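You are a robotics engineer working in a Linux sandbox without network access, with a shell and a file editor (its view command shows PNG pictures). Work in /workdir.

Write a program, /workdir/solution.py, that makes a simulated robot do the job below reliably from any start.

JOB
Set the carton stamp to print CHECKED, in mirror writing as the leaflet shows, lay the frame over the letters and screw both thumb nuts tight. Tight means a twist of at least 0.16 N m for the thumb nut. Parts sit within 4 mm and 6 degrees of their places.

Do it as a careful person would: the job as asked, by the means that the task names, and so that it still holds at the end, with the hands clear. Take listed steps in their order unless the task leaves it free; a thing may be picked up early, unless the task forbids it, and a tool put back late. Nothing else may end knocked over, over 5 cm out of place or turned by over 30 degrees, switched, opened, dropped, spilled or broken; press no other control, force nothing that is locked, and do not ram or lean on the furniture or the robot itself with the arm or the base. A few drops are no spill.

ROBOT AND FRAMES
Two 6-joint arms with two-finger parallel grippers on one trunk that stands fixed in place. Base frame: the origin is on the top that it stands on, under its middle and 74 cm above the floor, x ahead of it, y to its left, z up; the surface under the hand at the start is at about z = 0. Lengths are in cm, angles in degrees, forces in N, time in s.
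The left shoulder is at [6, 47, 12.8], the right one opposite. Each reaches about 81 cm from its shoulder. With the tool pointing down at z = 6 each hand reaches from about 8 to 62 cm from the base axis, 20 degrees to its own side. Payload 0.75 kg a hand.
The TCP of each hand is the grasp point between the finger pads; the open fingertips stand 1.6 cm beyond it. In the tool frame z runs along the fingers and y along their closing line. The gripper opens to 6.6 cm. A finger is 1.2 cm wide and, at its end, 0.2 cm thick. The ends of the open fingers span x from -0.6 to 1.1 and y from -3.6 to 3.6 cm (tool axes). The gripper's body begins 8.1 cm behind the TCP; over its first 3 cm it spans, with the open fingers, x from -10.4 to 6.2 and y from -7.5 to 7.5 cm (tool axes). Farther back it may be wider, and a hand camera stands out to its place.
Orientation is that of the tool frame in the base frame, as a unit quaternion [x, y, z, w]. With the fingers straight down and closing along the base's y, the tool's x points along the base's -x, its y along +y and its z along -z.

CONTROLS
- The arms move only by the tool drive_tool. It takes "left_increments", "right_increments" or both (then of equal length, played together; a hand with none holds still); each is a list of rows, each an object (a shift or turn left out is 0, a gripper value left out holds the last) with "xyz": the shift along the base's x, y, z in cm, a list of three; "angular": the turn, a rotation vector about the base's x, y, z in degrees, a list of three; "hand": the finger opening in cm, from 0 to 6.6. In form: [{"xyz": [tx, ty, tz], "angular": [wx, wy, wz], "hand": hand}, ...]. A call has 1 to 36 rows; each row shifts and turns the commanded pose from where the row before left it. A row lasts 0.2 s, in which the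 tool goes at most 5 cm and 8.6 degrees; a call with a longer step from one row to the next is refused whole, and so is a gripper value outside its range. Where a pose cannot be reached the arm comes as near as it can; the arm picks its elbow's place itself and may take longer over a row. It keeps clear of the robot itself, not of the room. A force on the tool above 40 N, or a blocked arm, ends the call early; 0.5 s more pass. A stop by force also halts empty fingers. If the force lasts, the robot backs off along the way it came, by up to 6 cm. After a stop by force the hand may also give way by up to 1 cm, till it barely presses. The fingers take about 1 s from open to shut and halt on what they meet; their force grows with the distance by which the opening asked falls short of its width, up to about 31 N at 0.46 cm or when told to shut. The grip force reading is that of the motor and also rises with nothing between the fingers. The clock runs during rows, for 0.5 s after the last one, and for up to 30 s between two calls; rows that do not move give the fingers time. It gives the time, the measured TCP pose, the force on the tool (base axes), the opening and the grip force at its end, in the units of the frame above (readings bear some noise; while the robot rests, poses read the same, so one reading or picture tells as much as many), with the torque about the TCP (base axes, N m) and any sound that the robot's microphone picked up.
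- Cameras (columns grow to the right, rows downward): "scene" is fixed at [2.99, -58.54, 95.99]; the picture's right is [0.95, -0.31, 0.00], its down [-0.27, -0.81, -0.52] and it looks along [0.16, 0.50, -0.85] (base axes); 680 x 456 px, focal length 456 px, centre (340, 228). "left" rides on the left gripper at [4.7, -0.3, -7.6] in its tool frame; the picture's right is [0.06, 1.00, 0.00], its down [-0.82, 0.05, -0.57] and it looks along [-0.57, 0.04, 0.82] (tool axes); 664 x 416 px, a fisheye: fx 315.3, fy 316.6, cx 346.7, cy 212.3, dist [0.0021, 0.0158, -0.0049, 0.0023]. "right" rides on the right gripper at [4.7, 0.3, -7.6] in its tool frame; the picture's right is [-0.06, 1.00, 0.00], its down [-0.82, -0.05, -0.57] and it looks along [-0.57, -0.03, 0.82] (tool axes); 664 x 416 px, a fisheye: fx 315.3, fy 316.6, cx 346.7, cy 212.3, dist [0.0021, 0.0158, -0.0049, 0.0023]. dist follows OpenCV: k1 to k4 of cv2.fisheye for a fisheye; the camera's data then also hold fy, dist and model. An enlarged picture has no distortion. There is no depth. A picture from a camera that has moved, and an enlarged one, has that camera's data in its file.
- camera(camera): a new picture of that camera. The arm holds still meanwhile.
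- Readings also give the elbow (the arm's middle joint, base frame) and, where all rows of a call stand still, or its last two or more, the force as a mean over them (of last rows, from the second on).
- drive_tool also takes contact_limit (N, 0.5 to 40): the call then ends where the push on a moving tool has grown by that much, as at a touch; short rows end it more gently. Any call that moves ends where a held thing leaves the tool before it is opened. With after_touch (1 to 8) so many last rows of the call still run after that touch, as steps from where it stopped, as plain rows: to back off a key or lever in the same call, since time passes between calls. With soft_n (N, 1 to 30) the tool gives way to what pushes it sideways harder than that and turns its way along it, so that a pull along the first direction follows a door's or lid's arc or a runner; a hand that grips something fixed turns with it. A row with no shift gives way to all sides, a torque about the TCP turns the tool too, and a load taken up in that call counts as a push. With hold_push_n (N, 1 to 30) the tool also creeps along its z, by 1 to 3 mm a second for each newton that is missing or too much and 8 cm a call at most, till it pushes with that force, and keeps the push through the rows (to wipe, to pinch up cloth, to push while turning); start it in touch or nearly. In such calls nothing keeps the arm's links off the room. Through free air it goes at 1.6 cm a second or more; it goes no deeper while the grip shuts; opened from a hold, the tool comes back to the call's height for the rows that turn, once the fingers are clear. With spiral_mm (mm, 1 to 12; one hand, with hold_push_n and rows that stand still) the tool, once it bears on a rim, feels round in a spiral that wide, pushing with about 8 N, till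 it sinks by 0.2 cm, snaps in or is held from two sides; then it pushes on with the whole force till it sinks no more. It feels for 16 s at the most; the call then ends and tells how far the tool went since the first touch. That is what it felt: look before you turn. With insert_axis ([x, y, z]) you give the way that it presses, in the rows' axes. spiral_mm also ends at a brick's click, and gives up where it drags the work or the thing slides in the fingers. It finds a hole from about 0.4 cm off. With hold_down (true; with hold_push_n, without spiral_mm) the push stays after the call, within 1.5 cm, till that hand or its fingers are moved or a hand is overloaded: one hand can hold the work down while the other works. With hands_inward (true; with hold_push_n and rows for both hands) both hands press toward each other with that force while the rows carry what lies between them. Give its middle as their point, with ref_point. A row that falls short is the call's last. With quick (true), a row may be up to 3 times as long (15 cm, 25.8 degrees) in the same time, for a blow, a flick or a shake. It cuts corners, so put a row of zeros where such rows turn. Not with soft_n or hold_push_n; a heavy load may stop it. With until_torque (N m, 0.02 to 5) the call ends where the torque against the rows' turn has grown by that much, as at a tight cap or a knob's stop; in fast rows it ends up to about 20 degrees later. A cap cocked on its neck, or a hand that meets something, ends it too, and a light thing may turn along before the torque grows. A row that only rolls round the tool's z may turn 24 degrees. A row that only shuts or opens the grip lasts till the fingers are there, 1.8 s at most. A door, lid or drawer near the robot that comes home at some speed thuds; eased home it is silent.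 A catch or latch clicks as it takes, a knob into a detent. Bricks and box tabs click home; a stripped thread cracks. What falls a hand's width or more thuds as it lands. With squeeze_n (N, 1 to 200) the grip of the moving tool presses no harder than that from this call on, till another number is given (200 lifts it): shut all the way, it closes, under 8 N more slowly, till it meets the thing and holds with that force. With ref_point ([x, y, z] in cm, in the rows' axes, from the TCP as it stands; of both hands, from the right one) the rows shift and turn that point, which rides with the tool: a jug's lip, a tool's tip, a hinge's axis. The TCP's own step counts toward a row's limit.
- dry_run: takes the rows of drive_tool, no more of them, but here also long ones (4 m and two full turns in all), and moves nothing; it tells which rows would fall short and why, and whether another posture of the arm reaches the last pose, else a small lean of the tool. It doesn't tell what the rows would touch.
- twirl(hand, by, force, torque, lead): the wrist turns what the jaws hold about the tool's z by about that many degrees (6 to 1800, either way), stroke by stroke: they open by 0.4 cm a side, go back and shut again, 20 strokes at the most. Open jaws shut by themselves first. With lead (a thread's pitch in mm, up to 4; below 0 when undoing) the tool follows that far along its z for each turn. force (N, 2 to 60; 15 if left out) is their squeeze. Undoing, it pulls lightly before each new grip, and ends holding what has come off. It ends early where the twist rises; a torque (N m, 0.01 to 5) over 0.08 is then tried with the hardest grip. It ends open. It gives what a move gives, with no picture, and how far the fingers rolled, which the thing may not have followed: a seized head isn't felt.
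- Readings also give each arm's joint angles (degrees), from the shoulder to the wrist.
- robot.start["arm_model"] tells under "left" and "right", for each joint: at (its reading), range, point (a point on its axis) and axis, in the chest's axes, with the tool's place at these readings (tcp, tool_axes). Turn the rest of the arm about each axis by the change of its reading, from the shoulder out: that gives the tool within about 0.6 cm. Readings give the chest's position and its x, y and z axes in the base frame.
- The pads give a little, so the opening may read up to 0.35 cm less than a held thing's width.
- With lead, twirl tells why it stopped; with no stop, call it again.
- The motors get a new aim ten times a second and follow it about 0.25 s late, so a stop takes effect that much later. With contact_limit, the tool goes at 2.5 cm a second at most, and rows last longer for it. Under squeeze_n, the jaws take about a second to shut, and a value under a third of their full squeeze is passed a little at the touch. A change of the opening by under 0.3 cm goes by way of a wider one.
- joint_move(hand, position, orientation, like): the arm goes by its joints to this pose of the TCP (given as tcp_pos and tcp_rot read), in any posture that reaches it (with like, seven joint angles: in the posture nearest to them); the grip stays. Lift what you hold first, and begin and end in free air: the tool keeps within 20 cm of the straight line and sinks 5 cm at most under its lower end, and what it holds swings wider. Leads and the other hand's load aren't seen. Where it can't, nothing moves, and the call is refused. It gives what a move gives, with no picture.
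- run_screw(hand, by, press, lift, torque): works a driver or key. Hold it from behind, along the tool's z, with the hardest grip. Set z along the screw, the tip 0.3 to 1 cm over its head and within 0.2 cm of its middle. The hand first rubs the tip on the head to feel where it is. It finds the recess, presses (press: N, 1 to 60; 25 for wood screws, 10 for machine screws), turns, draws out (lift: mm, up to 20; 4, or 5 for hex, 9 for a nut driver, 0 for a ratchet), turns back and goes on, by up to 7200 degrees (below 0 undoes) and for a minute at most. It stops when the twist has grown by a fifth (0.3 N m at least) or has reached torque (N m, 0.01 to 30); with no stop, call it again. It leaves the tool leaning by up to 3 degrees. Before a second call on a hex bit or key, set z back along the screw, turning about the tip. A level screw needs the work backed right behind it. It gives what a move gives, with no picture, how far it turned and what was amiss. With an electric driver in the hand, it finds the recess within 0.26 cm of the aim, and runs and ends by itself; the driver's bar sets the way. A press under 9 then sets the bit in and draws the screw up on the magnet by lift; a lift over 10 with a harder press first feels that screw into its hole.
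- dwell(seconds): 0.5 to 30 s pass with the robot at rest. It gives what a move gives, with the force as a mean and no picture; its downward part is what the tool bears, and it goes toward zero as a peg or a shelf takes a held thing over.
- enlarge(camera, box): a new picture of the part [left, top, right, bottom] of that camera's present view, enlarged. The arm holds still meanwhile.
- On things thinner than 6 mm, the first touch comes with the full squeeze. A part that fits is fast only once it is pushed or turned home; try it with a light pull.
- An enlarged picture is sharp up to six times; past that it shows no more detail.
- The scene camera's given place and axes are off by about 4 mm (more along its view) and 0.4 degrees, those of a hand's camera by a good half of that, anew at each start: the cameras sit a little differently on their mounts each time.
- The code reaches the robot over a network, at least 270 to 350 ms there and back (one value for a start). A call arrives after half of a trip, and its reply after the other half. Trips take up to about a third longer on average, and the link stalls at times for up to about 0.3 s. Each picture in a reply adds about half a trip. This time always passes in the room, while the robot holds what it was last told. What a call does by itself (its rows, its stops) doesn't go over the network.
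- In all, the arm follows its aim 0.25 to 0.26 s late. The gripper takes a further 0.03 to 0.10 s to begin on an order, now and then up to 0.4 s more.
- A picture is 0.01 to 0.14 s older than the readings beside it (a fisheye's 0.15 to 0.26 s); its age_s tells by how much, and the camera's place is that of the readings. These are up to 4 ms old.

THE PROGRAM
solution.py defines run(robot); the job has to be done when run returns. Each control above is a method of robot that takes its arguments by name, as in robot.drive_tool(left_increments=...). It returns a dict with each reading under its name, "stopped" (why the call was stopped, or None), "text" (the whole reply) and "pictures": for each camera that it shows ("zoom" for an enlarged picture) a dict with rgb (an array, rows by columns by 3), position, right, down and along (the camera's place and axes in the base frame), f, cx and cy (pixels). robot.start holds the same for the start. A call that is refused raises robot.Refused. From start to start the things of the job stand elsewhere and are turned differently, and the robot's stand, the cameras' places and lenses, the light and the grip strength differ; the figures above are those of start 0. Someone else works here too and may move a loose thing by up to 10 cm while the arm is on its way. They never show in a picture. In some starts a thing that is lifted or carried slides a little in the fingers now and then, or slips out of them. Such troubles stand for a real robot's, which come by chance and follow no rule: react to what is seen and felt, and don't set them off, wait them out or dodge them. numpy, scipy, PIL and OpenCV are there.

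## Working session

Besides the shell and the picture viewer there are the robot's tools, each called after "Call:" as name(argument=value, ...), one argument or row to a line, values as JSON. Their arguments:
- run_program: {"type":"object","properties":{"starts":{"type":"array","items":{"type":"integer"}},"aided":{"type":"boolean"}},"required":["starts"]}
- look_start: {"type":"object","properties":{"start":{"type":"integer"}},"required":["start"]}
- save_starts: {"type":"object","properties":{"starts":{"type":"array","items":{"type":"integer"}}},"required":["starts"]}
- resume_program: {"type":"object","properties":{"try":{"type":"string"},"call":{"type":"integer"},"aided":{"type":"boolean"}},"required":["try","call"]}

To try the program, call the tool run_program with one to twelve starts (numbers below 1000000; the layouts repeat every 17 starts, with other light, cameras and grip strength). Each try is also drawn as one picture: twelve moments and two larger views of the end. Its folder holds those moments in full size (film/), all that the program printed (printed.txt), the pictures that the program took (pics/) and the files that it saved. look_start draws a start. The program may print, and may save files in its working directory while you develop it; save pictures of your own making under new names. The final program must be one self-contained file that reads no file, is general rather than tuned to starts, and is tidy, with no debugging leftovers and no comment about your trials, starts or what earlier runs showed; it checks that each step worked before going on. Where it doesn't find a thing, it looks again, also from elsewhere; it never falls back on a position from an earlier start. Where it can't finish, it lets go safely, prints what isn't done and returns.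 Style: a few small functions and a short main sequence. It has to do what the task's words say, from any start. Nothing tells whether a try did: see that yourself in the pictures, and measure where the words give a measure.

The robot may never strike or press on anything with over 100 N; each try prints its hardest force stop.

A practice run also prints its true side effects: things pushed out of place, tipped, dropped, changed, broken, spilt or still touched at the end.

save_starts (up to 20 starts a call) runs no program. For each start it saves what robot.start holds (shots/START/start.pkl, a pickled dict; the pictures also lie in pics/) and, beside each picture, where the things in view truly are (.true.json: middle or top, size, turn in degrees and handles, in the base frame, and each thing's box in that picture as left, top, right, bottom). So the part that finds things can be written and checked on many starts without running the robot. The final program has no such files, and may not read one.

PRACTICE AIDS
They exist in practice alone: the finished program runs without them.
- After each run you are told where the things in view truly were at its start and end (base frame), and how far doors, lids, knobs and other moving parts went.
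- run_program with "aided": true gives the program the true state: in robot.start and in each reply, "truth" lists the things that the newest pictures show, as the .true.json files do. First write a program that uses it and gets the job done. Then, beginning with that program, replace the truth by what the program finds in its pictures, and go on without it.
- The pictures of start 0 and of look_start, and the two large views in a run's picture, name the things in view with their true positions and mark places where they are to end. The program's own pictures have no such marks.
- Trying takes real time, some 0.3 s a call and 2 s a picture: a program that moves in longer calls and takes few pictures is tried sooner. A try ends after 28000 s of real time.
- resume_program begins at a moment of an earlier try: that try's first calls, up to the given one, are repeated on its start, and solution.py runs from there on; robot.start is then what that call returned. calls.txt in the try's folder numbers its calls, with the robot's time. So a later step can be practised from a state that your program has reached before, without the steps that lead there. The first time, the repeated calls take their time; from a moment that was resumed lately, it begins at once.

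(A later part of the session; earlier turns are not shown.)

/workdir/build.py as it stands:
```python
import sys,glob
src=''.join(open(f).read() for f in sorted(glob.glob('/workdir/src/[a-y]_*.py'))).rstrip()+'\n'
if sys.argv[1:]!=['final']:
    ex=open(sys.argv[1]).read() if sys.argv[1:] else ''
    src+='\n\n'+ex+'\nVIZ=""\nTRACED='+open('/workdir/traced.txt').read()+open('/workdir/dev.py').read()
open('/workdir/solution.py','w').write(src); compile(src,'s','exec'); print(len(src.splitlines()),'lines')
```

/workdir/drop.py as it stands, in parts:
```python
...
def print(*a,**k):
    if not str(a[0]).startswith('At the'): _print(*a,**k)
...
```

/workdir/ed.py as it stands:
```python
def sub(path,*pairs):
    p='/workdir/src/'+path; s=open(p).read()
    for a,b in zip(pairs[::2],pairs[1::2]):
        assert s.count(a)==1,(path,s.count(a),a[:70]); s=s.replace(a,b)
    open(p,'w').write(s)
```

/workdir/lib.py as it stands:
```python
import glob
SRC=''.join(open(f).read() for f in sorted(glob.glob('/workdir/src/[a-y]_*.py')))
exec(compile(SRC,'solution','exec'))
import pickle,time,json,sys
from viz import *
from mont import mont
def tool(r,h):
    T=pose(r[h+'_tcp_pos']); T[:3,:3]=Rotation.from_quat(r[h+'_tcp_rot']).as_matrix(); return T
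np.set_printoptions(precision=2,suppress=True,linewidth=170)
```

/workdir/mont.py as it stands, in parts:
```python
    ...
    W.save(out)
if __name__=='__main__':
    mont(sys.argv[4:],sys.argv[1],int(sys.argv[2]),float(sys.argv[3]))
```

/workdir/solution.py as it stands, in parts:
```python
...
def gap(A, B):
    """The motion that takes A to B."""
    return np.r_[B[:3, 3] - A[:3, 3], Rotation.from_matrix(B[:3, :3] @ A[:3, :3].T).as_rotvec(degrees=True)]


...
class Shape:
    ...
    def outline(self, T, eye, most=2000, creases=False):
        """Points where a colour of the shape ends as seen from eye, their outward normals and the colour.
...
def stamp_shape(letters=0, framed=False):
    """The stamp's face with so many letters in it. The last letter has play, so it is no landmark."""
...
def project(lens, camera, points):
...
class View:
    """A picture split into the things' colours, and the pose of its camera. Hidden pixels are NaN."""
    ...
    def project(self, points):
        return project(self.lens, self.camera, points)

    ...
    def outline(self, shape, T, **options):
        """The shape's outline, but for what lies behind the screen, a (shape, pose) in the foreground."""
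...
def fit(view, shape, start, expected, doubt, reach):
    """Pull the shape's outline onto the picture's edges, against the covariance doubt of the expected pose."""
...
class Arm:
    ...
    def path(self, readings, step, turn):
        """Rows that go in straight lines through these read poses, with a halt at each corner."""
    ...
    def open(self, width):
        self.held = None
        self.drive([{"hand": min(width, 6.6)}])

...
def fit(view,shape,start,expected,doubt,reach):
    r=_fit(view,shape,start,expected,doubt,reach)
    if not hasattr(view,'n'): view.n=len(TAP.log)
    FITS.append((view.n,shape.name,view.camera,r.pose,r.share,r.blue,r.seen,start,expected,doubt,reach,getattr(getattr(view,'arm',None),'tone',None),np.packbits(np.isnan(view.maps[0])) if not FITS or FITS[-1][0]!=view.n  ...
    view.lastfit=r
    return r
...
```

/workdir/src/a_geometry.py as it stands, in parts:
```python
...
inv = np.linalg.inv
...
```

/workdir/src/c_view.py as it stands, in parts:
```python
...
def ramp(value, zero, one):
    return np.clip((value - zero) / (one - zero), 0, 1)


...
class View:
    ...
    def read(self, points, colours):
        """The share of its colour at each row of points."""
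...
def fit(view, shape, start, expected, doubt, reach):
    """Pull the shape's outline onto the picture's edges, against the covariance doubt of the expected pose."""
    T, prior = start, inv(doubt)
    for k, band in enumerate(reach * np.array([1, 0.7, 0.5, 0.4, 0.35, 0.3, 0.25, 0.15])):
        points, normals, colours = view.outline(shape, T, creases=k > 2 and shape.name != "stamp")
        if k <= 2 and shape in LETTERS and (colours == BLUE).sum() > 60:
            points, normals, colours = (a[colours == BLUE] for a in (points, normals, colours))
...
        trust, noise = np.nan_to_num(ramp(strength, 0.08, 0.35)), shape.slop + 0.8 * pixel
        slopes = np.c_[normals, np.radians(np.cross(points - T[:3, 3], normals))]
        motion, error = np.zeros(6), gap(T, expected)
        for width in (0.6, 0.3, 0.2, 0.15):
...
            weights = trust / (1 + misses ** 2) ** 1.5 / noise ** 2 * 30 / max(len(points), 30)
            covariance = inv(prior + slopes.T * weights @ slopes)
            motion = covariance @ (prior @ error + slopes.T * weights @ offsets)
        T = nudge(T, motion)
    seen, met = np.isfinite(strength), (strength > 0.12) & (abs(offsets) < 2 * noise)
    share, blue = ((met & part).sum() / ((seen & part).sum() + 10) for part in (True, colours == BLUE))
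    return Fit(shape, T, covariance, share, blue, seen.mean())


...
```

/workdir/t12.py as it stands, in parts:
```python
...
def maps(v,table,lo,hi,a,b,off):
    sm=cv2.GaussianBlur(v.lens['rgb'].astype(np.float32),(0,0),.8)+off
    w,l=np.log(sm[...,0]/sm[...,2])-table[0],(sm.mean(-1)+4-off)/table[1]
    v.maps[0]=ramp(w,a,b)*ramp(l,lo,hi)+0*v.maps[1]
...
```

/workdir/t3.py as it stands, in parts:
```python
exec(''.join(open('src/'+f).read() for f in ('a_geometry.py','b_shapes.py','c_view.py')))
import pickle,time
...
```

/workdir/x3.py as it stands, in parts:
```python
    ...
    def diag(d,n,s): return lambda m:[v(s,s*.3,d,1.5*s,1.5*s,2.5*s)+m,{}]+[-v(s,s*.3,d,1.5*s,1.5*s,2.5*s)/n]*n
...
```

View /workdir/v/a.png

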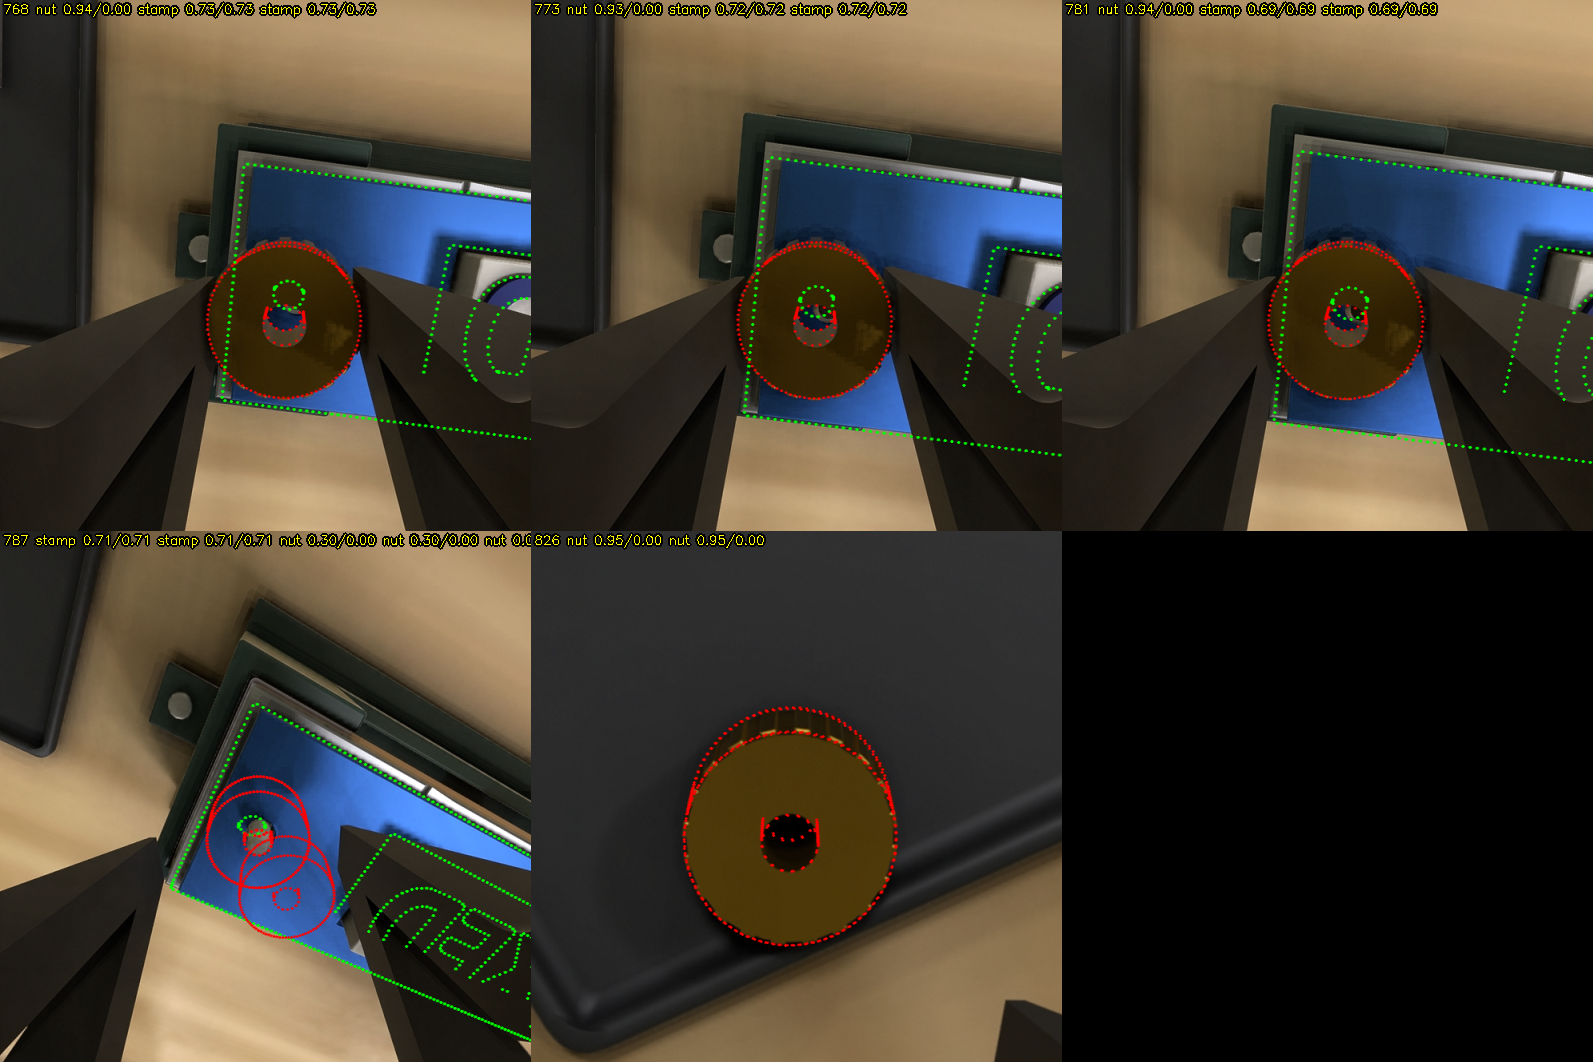

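```bash
cd /workdir; grep -n "measure   stamp\|move right\|sink right" runs/030_start80/trace.txt | awk '$2>735 && $2<790' | cut -c1-220; cat vw.py; python3 build.py final >/dev/null; cp solution.py /tmp/sol.py; cat > t41.py <<'E'
import sys,pickle; sys.path.insert(0,'/tmp')
from sol import *
np.set_printoptions(precision=3,suppress=True,linewidth=200)
start,log,FITS=pickle.load(open('runs/030_start80/log.pkl','rb'))
ims=[]
for n in (760,781):
    f=[f for f in FITS if f[0]==n and f[1]=='stamp'][0]
    p=dict(log[n-1][2]['pictures']['zoom']); p['rgb']=cv2.imdecode(p['rgb'],1)
    v=View(p,f[2],f[11]); m=np.unpackbits(f[12])[:v.maps[0].size].reshape(v.maps[0].shape)>0; v.maps[:,m]=np.nan
    sh=stamp_shape(7,True); exp,doubt=f[8],f[9]
    print(n,'sig',np.sqrt(np.diag(doubt)),'tone',f[11])
    for k in (1,3,10):
        r=fit(v,sh,exp,exp,doubt*k*k,0.5); print(k,gap(exp,r.pose),r.share)
    im=cv2.cvtColor(np.uint8(np.nan_to_num(v.maps[0],nan=0.5)*255),cv2.COLOR_GRAY2BGR)
    for q in v.project(v.outline(sh,f[3])[0]): cv2.circle(im,(int(q[0]),int(q[1])),1,(0,255,0),-1)
    for q in v.project(v.outline(sh,r.pose)[0]): cv2.circle(im,(int(q[0]),int(q[1])),1,(0,0,255),-1)
    ims.append(im)
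cv2.imwrite('v/a.png',np.hstack(ims))
E
python3 t41.py
```

```text
603: 740 1097.3   move right (31.71 -31.73 8.97 y117.3 t166.6) 0.80 = None n1 miss [ 0.24  0.1  -0.69 -0.24  0.33  0.21] F [-0.1, -0.2, 1.0]
608: 744 1101.8   move right (31.25 -30.90 4.53 y115.3 t165.0) 0.15 = None n2 miss [ 0.11 -0.04  0.17 -0.11  0.06 -0.1 ] F [-0.6, -0.8, 0.6]
611: 752 1110.6   move right (31.04 -30.32 1.78 y115.5 t165.0) 0.10 = None n7 miss [-0.06  0.07 -0.04 -0.02  0.26  0.21] F [5.6, -1.8, 5.1]
614: 759 1126.5   move right (29.61 -0.28 15.54 y10.6 t163.1) 0.50 = None n2 miss [-0.   -0.05  0.08 -0.    0.15  0.34] F [2.4, 4.8, -0.5]
616: 760 1126.5   measure   stamp (29.99 -10.17 9.10 y-89.8 t0.0) [0.02 0.02 0.02 0.10 0.10 0.10] 1.00 = (29.99 -10.17 9.10 y-89.8 t0.0) #760 sh0.75 e [ 0.02  0.17  0.02 -0.25 -2.1   4.23]
618: 767 1134.4   sink right (29.57 -0.29 13.80 y10.7 t162.9) 0.45 = None n7 miss [ 0.02  0.   -0.01 -0.43  0.07  0.14] F [-0.6, 0.7, 0.8]
620: 768 1134.4   measure   stamp (29.99 -10.17 9.10 y-89.8 t0.0) [0.02 0.02 0.02 0.10 0.10 0.10] 1.00 = (29.99 -10.17 9.10 y-89.8 t0.0) #768 sh0.73 e [ 0.04  0.17  0.04 -0.25 -2.02  4.34]
622: 772 1139.4   sink right (29.56 -0.30 12.86 y10.8 t163.2) 0.25 = None n4 miss [-0.05  0.01  0.19 -0.1  -0.04  0.04] F [0.3, -0.4, 0.8]
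624: 773 1139.4   measure   stamp (29.99 -10.17 9.10 y-89.8 t0.0) [0.02 0.02 0.02 0.10 0.10 0.10] 1.00 = (29.99 -10.17 9.10 y-89.8 t0.0) #773 sh0.72 e [ 0.03  0.17  0.06 -0.25 -2.    4.43]
626: 780 1147.2   sink right (29.57 -0.30 11.04 y10.8 t163.4) 0.25 = None n7 miss [-0.01 -0.04 -1.07 -0.19 -0.02  0.11] F [0.6, 0.9, 9.2]
628: 781 1147.2   measure   stamp (29.99 -10.17 9.10 y-89.8 t0.0) [0.02 0.02 0.02 0.10 0.10 0.10] 1.00 = (30.00 -10.17 9.10 y-89.8 t0.0) #781 sh0.69 e [ 0.01  0.17  0.07 -0.25 -2.03  4.46]
630: 786 1154.4   move right (29.96 -0.18 13.06 y30.2 t180.0) 0.30 = None n2 miss [-0.06 -0.06 -0.31 -0.5  -0.29  0.04] F [-1.2, -2.3, -0.5]
631: 787 1154.4   measure   stamp (29.99 -10.17 9.10 y-89.8 t0.0) [0.02 0.02 0.02 0.10 0.10 0.10] 1.00 = (29.99 -10.17 9.10 y-89.8 t0.0) #787 sh0.71 e [ 0.03  0.2   0.06 -0.17 -2.07  4.43]
# vw.py rundir cols scale call call ... : pictures with the fits made on them
from lib import *
start,log,FITS=pickle.load(open(sys.argv[1]+'/log.pkl','rb'))
SH={**BLOCKS,'nut':NUT,'frame':FRAME,'stamp':stamp_shape(),'word':stamp_shape(7)}
def picture(n):
    p=dict(list(log[n-1][2]['pictures'].values())[0]); p['rgb']=cv2.imdecode(p['rgb'],1); return p
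ims=[]; sc=float(sys.argv[3])
for a in sys.argv[4:]:
    n=int(a.rstrip('r')); p=picture(n); fs=[f for f in FITS if f[0]==n]
    im=np.clip(p['rgb']*1.25,0,255).astype(np.uint8); im=cv2.resize(im,None,fx=sc,fy=sc,interpolation=cv2.INTER_AREA); t=str(n)
    for f in ([] if a.endswith('r') else fs[-6:]):
        P,N,C=(stamp_shape(*f[13]) if len(f)>13 and f[13] else SH[f[1]]).outline(f[3],f[2][:3,3],creases=f[1]!='stamp')
        for u in (project(p,f[2],P)+.5)*sc-.5:
            if abs(u).max()<3000: cv2.circle(im,(int(u[0]*16),int(u[1]*16)),12,(255,0,0) if f[1] not in('stamp','word') else (0,255,0),-1,cv2.LINE_AA,4)
        t+=' %s %.2f/%.2f'%(f[1],f[4],f[5])
    ims.append(label(im,t))
mont(ims,'/workdir/v/a.png',int(sys.argv[2]))
760 sig [0.171 0.137 0.167 0.579 0.587 0.609] tone (np.float32(0.49174315), np.float32(133.0448))
1 [-0.032  0.    -0.003 -0.001  0.05  -0.004] 0.7526881720430108
3 [-0.03  -0.171  0.014 -0.224  0.189  0.02 ] 0.8901098901098901
10 [-0.038 -0.178  0.057 -0.545  1.252 -0.003] 0.8901098901098901
781 sig [0.075 0.121 0.138 0.558 0.528 0.454] tone (np.float32(0.49174315), np.float32(133.0448))
1 [ 0.015 -0.002 -0.008 -0.004  0.043 -0.03 ] 0.6941176470588235
3 [ 0.037 -0.233 -0.079 -0.087  0.022 -0.04 ] 0.8823529411764706
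10 [ 0.054 -0.243 -0.074 -0.162 -0.582  0.051] 0.8809523809523809
```

View /workdir/v/a.png

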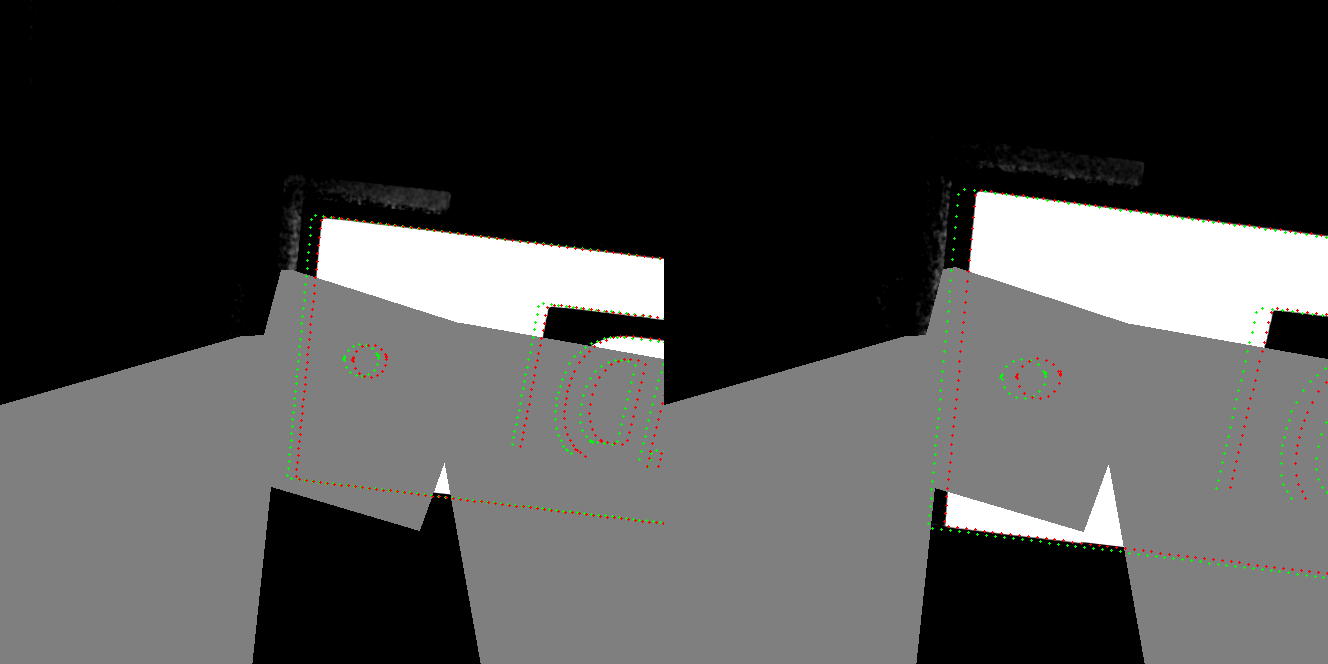

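```bash
cd /workdir; cat > t42.py <<'E'
import sys,pickle,glob
import numpy as np,cv2
cv2.setNumThreads(1)
np.set_printoptions(precision=3,suppress=True,linewidth=200)
src=open('/tmp/sol.py').read()
assert src.count('30 / max(len(points), 30)')==1
V={}
for name,expr in (('old','30 / max(len(points), 30)'),('s300','30 / max(np.isfinite(strength).sum(), min(len(points),300), 30)'),('s150','30 / max(np.isfinite(strength).sum(), min(len(points),150),30)'),('s30','30 / max(np.isfinite(strength).sum(), 30)')):
    G={'__name__':name}; exec(src.replace('30 / max(len(points), 30)',expr),G); V[name]=G
out=[]
for d in sys.argv[2:]:
    start,log,FITS=pickle.load(open(d+'/log.pkl','rb')); done=set()
    for f in FITS:
        n=f[0]
        if f[1]!='stamp' or n in done or f[12] is None or 'zoom' not in (log[n-1][2].get('pictures') or {}): continue
        done.add(n)
        p=dict(log[n-1][2]['pictures']['zoom']); p['rgb']=cv2.imdecode(p['rgb'],1)
        v=V['old']['View'](p,f[2],f[11]); m=np.unpackbits(f[12])[:v.maps[0].size].reshape(v.maps[0].shape)>0; v.maps[:,m]=np.nan
        res={}
        for name,G in V.items():
            r=G['locate'](v,G['stamp_shape'](*f[13]),f[8],f[9],1.0)
            # displacement at the point under the hand
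            look=f[2][:3,3]+f[2][:3,2]*(9.5-f[2][2,3])/f[2][2,2]; loc=G['apply'](np.linalg.inv(f[8]),look)
            s=G['gap'](f[8],r.pose)
            res[name]=(r.share,G['apply'](np.linalg.inv(f[8])@r.pose,loc)-loc,s@np.linalg.inv(f[9])@s,r.seen)
        out.append((d,n,f[13],res))
pickle.dump(out,open(sys.argv[1],'wb'))
E
nproc; export OMP_NUM_THREADS=1 OPENBLAS_NUM_THREADS=1; time (python3 t42.py /tmp/o1.pkl runs/030_start7[3-7] & python3 t42.py /tmp/o2.pkl runs/030_start7[89] runs/030_start8* ; wait); cat > t43.py <<'E'
import pickle,numpy as np
np.set_printoptions(precision=3,suppress=True,linewidth=200)
o=pickle.load(open('/tmp/o1.pkl','rb'))+pickle.load(open('/tmp/o2.pkl','rb'))
for lab,sel in (('empty',lambda k:k[0]==0),('letters',lambda k:0<k[0]<6 and not k[1]),('6+',lambda k:k[0]==6 and not k[1]),('framed',lambda k:k[1])):
    q=[x for x in o if sel(x[2])]; print(lab,len(q),'seen',np.median([x[3]['old'][3] for x in q]).round(2))
    for name in q[0][3]:
        sh=np.array([x[3][name][0] for x in q]); d=np.array([x[3][name][1]-x[3]['old'][1] for x in q]); chi=np.array([x[3][name][2] for x in q])
        so=np.array([x[3]['old'][0] for x in q])
        print('  ',name,'share',np.percentile(sh,[1,10,50]).round(3),sh.mean().round(3),'better/worse',(sh>so+.04).sum(),(sh<so-.04).sum(),'|d| 90%',np.percentile(abs(d),90,0),'max',abs(d).max(0),'chi',np.percentile(chi,[50,90,100]).round(1))
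for x in o:
    a,b=x[3]['old'],x[3]['s150']
    if abs(a[1]-b[1]).max()>0.14: print(x[0][5:],x[1],x[2],'%.2f %.2f'%(a[0],b[0]),a[1],b[1])
E
python3 t43.py
```

```text
2
empty 66 seen 0.22
   old share [0.858 0.875 0.914] 0.914 better/worse 0 0 |d| 90% [0. 0. 0.] max [0. 0. 0.] chi [0.2 0.9 2.1]
   s300 share [0.859 0.876 0.913] 0.913 better/worse 0 0 |d| 90% [0.013 0.008 0.012] max [0.022 0.03  0.02 ] chi [0.4 1.1 2.5]
   s150 share [0.86  0.875 0.913] 0.913 better/worse 0 0 |d| 90% [0.024 0.014 0.02 ] max [0.04  0.048 0.033] chi [0.6 1.3 2.8]
   s30 share [0.861 0.875 0.913] 0.913 better/worse 0 0 |d| 90% [0.026 0.016 0.022] max [0.06  0.048 0.033] chi [0.6 1.3 2.8]
letters 350 seen 0.31
   old share [0.748 0.888 0.95 ] 0.937 better/worse 0 0 |d| 90% [0. 0. 0.] max [0. 0. 0.] chi [0.2 0.8 4.6]
   s300 share [0.783 0.906 0.95 ] 0.94 better/worse 10 0 |d| 90% [0.012 0.007 0.014] max [0.085 0.019 0.037] chi [0.5 1.6 6.8]
   s150 share [0.785 0.906 0.951] 0.94 better/worse 10 0 |d| 90% [0.016 0.01  0.017] max [0.121 0.025 0.071] chi [0.6 1.9 6.9]
   s30 share [0.785 0.906 0.951] 0.94 better/worse 10 0 |d| 90% [0.016 0.01  0.017] max [0.121 0.025 0.071] chi [0.6 1.9 6.9]
6+ 104 seen 0.36
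   old share [0.54  0.903 0.954] 0.924 better/worse 0 0 |d| 90% [0. 0. 0.] max [0. 0. 0.] chi [0.3 0.9 3.3]
   s300 share [0.7   0.905 0.956] 0.938 better/worse 6 1 |d| 90% [0.019 0.008 0.015] max [0.283 0.016 0.081] chi [0.6 2.4 9.9]
   s150 share [0.7   0.905 0.956] 0.938 better/worse 6 1 |d| 90% [0.027 0.008 0.017] max [0.287 0.017 0.1  ] chi [0.6 2.6 9.9]
   s30 share [0.7   0.905 0.956] 0.938 better/worse 6 1 |d| 90% [0.027 0.008 0.017] max [0.287 0.017 0.1  ] chi [0.6 2.6 9.9]
framed 280 seen 0.13
   old share [0.529 0.666 0.866] 0.837 better/worse 0 0 |d| 90% [0. 0. 0.] max [0. 0. 0.] chi [0.2 0.7 2.8]
   s300 share [0.615 0.79  0.884] 0.868 better/worse 47 1 |d| 90% [0.061 0.034 0.037] max [0.211 0.167 0.089] chi [0.8 2.4 5.4]
   s150 share [0.648 0.833 0.887] 0.878 better/worse 59 1 |d| 90% [0.131 0.056 0.075] max [0.355 0.181 0.157] chi [ 1.6  4.1 10.4]
   s30 share [0.735 0.84  0.891] 0.883 better/worse 65 1 |d| 90% [0.161 0.066 0.092] max [0.36  0.184 0.173] chi [ 1.9  4.9 13.8]
030_start74 542 (6, True) 0.61 0.79 [ 0.003  0.003 -0.008] [-0.352  0.024 -0.064]
030_start74 548 (6, True) 0.62 0.82 [ 0.001  0.006 -0.011] [-0.319  0.015 -0.048]
030_start74 552 (6, True) 0.60 0.79 [ 0.001 -0.014 -0.004] [-0.348 -0.012 -0.025]
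030_start74 568 (6, True) 0.38 0.78 [ 0.03  -0.048  0.038] [ 0.037 -0.228  0.008]
030_start76 473 (6, False) 0.55 0.70 [-0.036 -0.015 -0.019] [ 0.251 -0.019  0.023]
030_start76 481 (6, False) 0.56 0.70 [ 0.003 -0.    -0.011] [ 0.146  0.001 -0.111]
030_start76 557 (6, True) 0.68 0.89 [-0.002 -0.021  0.002] [ 0.167 -0.017  0.02 ]
030_start76 563 (6, True) 0.63 0.87 [ 0.    -0.026  0.004] [ 0.199 -0.033 -0.016]
030_start76 568 (6, True) 0.71 0.89 [ 0.001  0.002 -0.028] [ 0.19   0.005 -0.138]
030_start76 577 (6, True) 0.71 0.89 [ 0.001  0.001 -0.03 ] [ 0.168  0.007 -0.108]
030_start76 758 (6, True) 0.83 0.92 [-0.006 -0.01   0.006] [-0.066 -0.021  0.163]
030_start76 771 (6, True) 0.69 0.91 [ 0.001 -0.019 -0.006] [ 0.147 -0.112 -0.129]
030_start78 604 (6, True) 0.66 0.89 [-0.001 -0.015  0.002] [-0.193 -0.021 -0.035]
030_start78 615 (6, True) 0.59 0.81 [ 0.     0.008 -0.01 ] [-0.146  0.01  -0.041]
030_start80 760 (6, True) 0.75 0.89 [-0.001 -0.031 -0.   ] [ 0.165 -0.032 -0.009]
030_start80 768 (6, True) 0.73 0.88 [ 0.002 -0.032 -0.01 ] [ 0.178 -0.044 -0.031]
030_start80 773 (6, True) 0.72 0.89 [ 0.     0.01  -0.023] [ 0.245  0.014 -0.066]
030_start80 781 (6, True) 0.69 0.88 [ 0.001  0.02  -0.007] [ 0.224  0.042 -0.082]
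030_start80 787 (6, True) 0.71 0.90 [-0.    -0.032  0.012] [ 0.206 -0.052 -0.013]
030_start82 617 (6, True) 0.65 0.85 [ 0.001 -0.004 -0.012] [-0.143 -0.006 -0.043]
030_start82 784 (6, True) 0.61 0.88 [-0.005 -0.044  0.005] [ 0.222 -0.042  0.028]
030_start82 792 (6, True) 0.62 0.87 [-0.006 -0.002 -0.001] [ 0.241 -0.002  0.021]
030_start82 797 (6, True) 0.67 0.87 [-0.004  0.003 -0.023] [ 0.218  0.006 -0.089]
030_start82 805 (6, True) 0.68 0.88 [-0.002  0.004 -0.018] [ 0.196  0.013 -0.105]
030_start82 808 (6, True) 0.58 0.87 [-0.003 -0.01   0.003] [ 0.218 -0.013  0.037]
030_start82 811 (6, True) 0.59 0.87 [-0.001 -0.005 -0.002] [ 0.221 -0.007  0.019]
030_start82 815 (6, True) 0.64 0.87 [-0.001  0.002 -0.012] [ 0.186  0.007 -0.044]
030_start82 827 (6, True) 0.67 0.88 [-0.001  0.006 -0.019] [ 0.192  0.011 -0.073]
030_start82 830 (6, True) 0.63 0.87 [-0.002  0.003  0.001] [0.218 0.007 0.024]
030_start82 833 (6, True) 0.64 0.85 [-0.001  0.004 -0.006] [ 0.185  0.008 -0.015]
030_start82 836 (6, True) 0.67 0.87 [-0.001 -0.003 -0.012] [ 0.2   -0.005 -0.03 ]
real	2m45.935s
user	5m8.389s
sys	0m0.718s
```

```bash
cd /workdir; python3 - <<'E'
from ed import sub
sub('c_view.py',
'''        trust, noise = np.nan_to_num(ramp(strength, 0.08, 0.35)), shape.slop + 0.8 * pixel
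''','''        seen, noise = np.isfinite(strength), shape.slop + 0.8 * pixel
        trust = np.nan_to_num(ramp(strength, 0.08, 0.35)) * 30 / max(seen.sum(), 30)
''',
''' / noise ** 2 * 30 / max(len(points), 30)
''',''' / noise ** 2
''',
'''    seen, met = np.isfinite(strength), (strength > 0.12) & (abs(offsets) < 2 * noise)
''','''    met = (strength > 0.12) & (abs(offsets) < 2 * noise)
''')
E
sed -n '/^def fit/,/^def locate/p' src/c_view.py; python3 nutstat.py 030 | cut -c1-110; cp -r src src_031; python3 build.py
```

```text
def fit(view, shape, start, expected, doubt, reach):
    """Pull the shape's outline onto the picture's edges, against the covariance doubt of the expected pose."""
    T, prior = start, inv(doubt)
    for k, band in enumerate(reach * np.array([1, 0.7, 0.5, 0.4, 0.35, 0.3, 0.25, 0.15])):
        points, normals, colours = view.outline(shape, T, creases=k > 2 and shape.name != "stamp")
        if k <= 2 and shape in LETTERS and (colours == BLUE).sum() > 60:
            points, normals, colours = (a[colours == BLUE] for a in (points, normals, colours))
        offsets, pixel, strength = edge_offsets(view, points, normals, colours, band)
        seen, noise = np.isfinite(strength), shape.slop + 0.8 * pixel
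        trust = np.nan_to_num(ramp(strength, 0.08, 0.35)) * 30 / max(seen.sum(), 30)
        slopes = np.c_[normals, np.radians(np.cross(points - T[:3, 3], normals))]
        motion, error = np.zeros(6), gap(T, expected)
        for width in (0.6, 0.3, 0.2, 0.15):
            misses = (offsets - slopes @ motion) / np.maximum(width * band, noise)
            weights = trust / (1 + misses ** 2) ** 1.5 / noise ** 2
            covariance = inv(prior + slopes.T * weights @ slopes)
            motion = covariance @ (prior @ error + slopes.T * weights @ offsets)
        T = nudge(T, motion)
    met = (strength > 0.12) & (abs(offsets) < 2 * noise)
    share, blue = ((met & part).sum() / ((seen & part).sum() + 10) for part in (True, colours == BLUE))
    return Fit(shape, T, covariance, share, blue, seen.mean())


def locate(view, shape, expected, doubt, reach):
030_start73 +1 yaw-130 sh0.90 pre -0.04 -0.06 2.44 end -0.03 -0.04 1.59 F -2.1, -1.3, 6.7
030_start73 -1 yaw  29 sh0.86 pre  0.01  0.03 2.51 end -0.02 -0.00 1.65 F -1.3, -0.8, 7.2
030_start74 +1 yaw  70 sh0.88 pre  0.02  0.03 2.37 end -0.08 -0.07 1.44 F 1.1, 3.3, 6.9
030_start74 -1 yaw -29 sh0.84 pre  0.00  0.03 2.60 end  0.03 -0.00 1.37 F -2.2, -3.3, 8.1
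030_start75 +1 yaw -90 sh0.84 pre  0.01  0.04 2.65 end -0.10 -0.05 1.51 F -1.0, 2.2, 11.0
030_start75 -1 yaw -50 sh0.93 pre -0.08 -0.14 2.45 end  0.02 -0.06 1.57 F -3.0, -1.4, 5.5
030_start76 +1 yaw-170 sh0.71 pre  0.05 -0.03 2.63 end  0.05  0.02 1.60 F -0.9, -3.6, 10.2
030_start76 -1 yaw -10 sh0.79 pre  0.02  0.13 2.53 end -0.01  0.00 1.67 F -0.5, 1.6, 6.8
030_start77 +1 yaw  90 sh0.85 pre -0.09  0.03 2.46 end -0.01 -0.01 1.52 F 0.3, -1.2, 5.9
030_start77 -1 yaw -50 sh0.89 pre -0.01  0.00 2.40 end -0.03 -0.01 1.49 F -1.2, -1.3, 6.9
030_start78 +1 yaw  90 sh0.84 pre -0.08  0.07 2.54 end -0.03 -0.05 1.47 F -3.3, -2.8, 7.3
030_start78 -1 yaw  10 sh0.89 pre -0.16  0.05 2.59 end -0.03 -0.04 1.85 F -0.8, -1.2, 6.8
030_start78 -2 yaw  10 sh0.88 pre -0.15 -0.03 2.35 end -0.01 -0.04 1.61 F -3.7, -6.0, 11.6
030_start79 +1 yaw 150 sh0.87 pre  0.01 -0.05 2.40 end -0.03 -0.06 1.51 F -0.3, -0.9, 10.0
030_start79 -1 yaw -10 sh0.90 pre -0.05  0.08 2.52 end -0.01 -0.03 1.50 F -5.0, 7.6, 9.5
030_start80 +1 yaw 150 sh0.88 pre -0.03  0.01 2.56 end -0.02 -0.06 1.50 F -3.1, -2.0, 9.2
030_start80 -1 yaw  11 sh0.69 pre  0.00  0.04 2.35 end -0.04  0.00 1.81 F 0.6, 0.9, 9.2
030_start80 -1 yaw -10 sh0.92 pre  0.01  0.00 2.52 end -0.01  0.09 1.58 F -1.3, 6.9, 5.3
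030_start81 +1 yaw -30 sh0.88 pre  0.04  0.00 2.34 end -0.08 -0.07 1.53 F -0.5, 0.8, 10.9
030_start81 -1 yaw  29 sh0.87 pre -0.07 -0.05 2.60 end  0.04  0.07 1.52 F -1.1, -4.8, 4.8
030_start82 +1 yaw  90 sh0.85 pre  0.00 -0.03 2.60 end -0.04  0.02 1.49 F 0.5, 0.1, 10.0
030_start82 -1 yaw  10 sh0.68 pre -0.02  0.07 2.58 end -0.08  0.05 1.83 F 0.5, 1.5, 8.9
030_start82 -2 yaw  10 sh0.67 pre -0.14 -0.07 2.44 end -0.16  0.01 1.84 F -0.9, 1.3, 11.4
030_start82 -3 yaw  10 sh0.89 pre  0.12 -0.07 2.42 end  0.11  0.03 1.43 F -2.6, -4.3, 4.6
1551 lines
```

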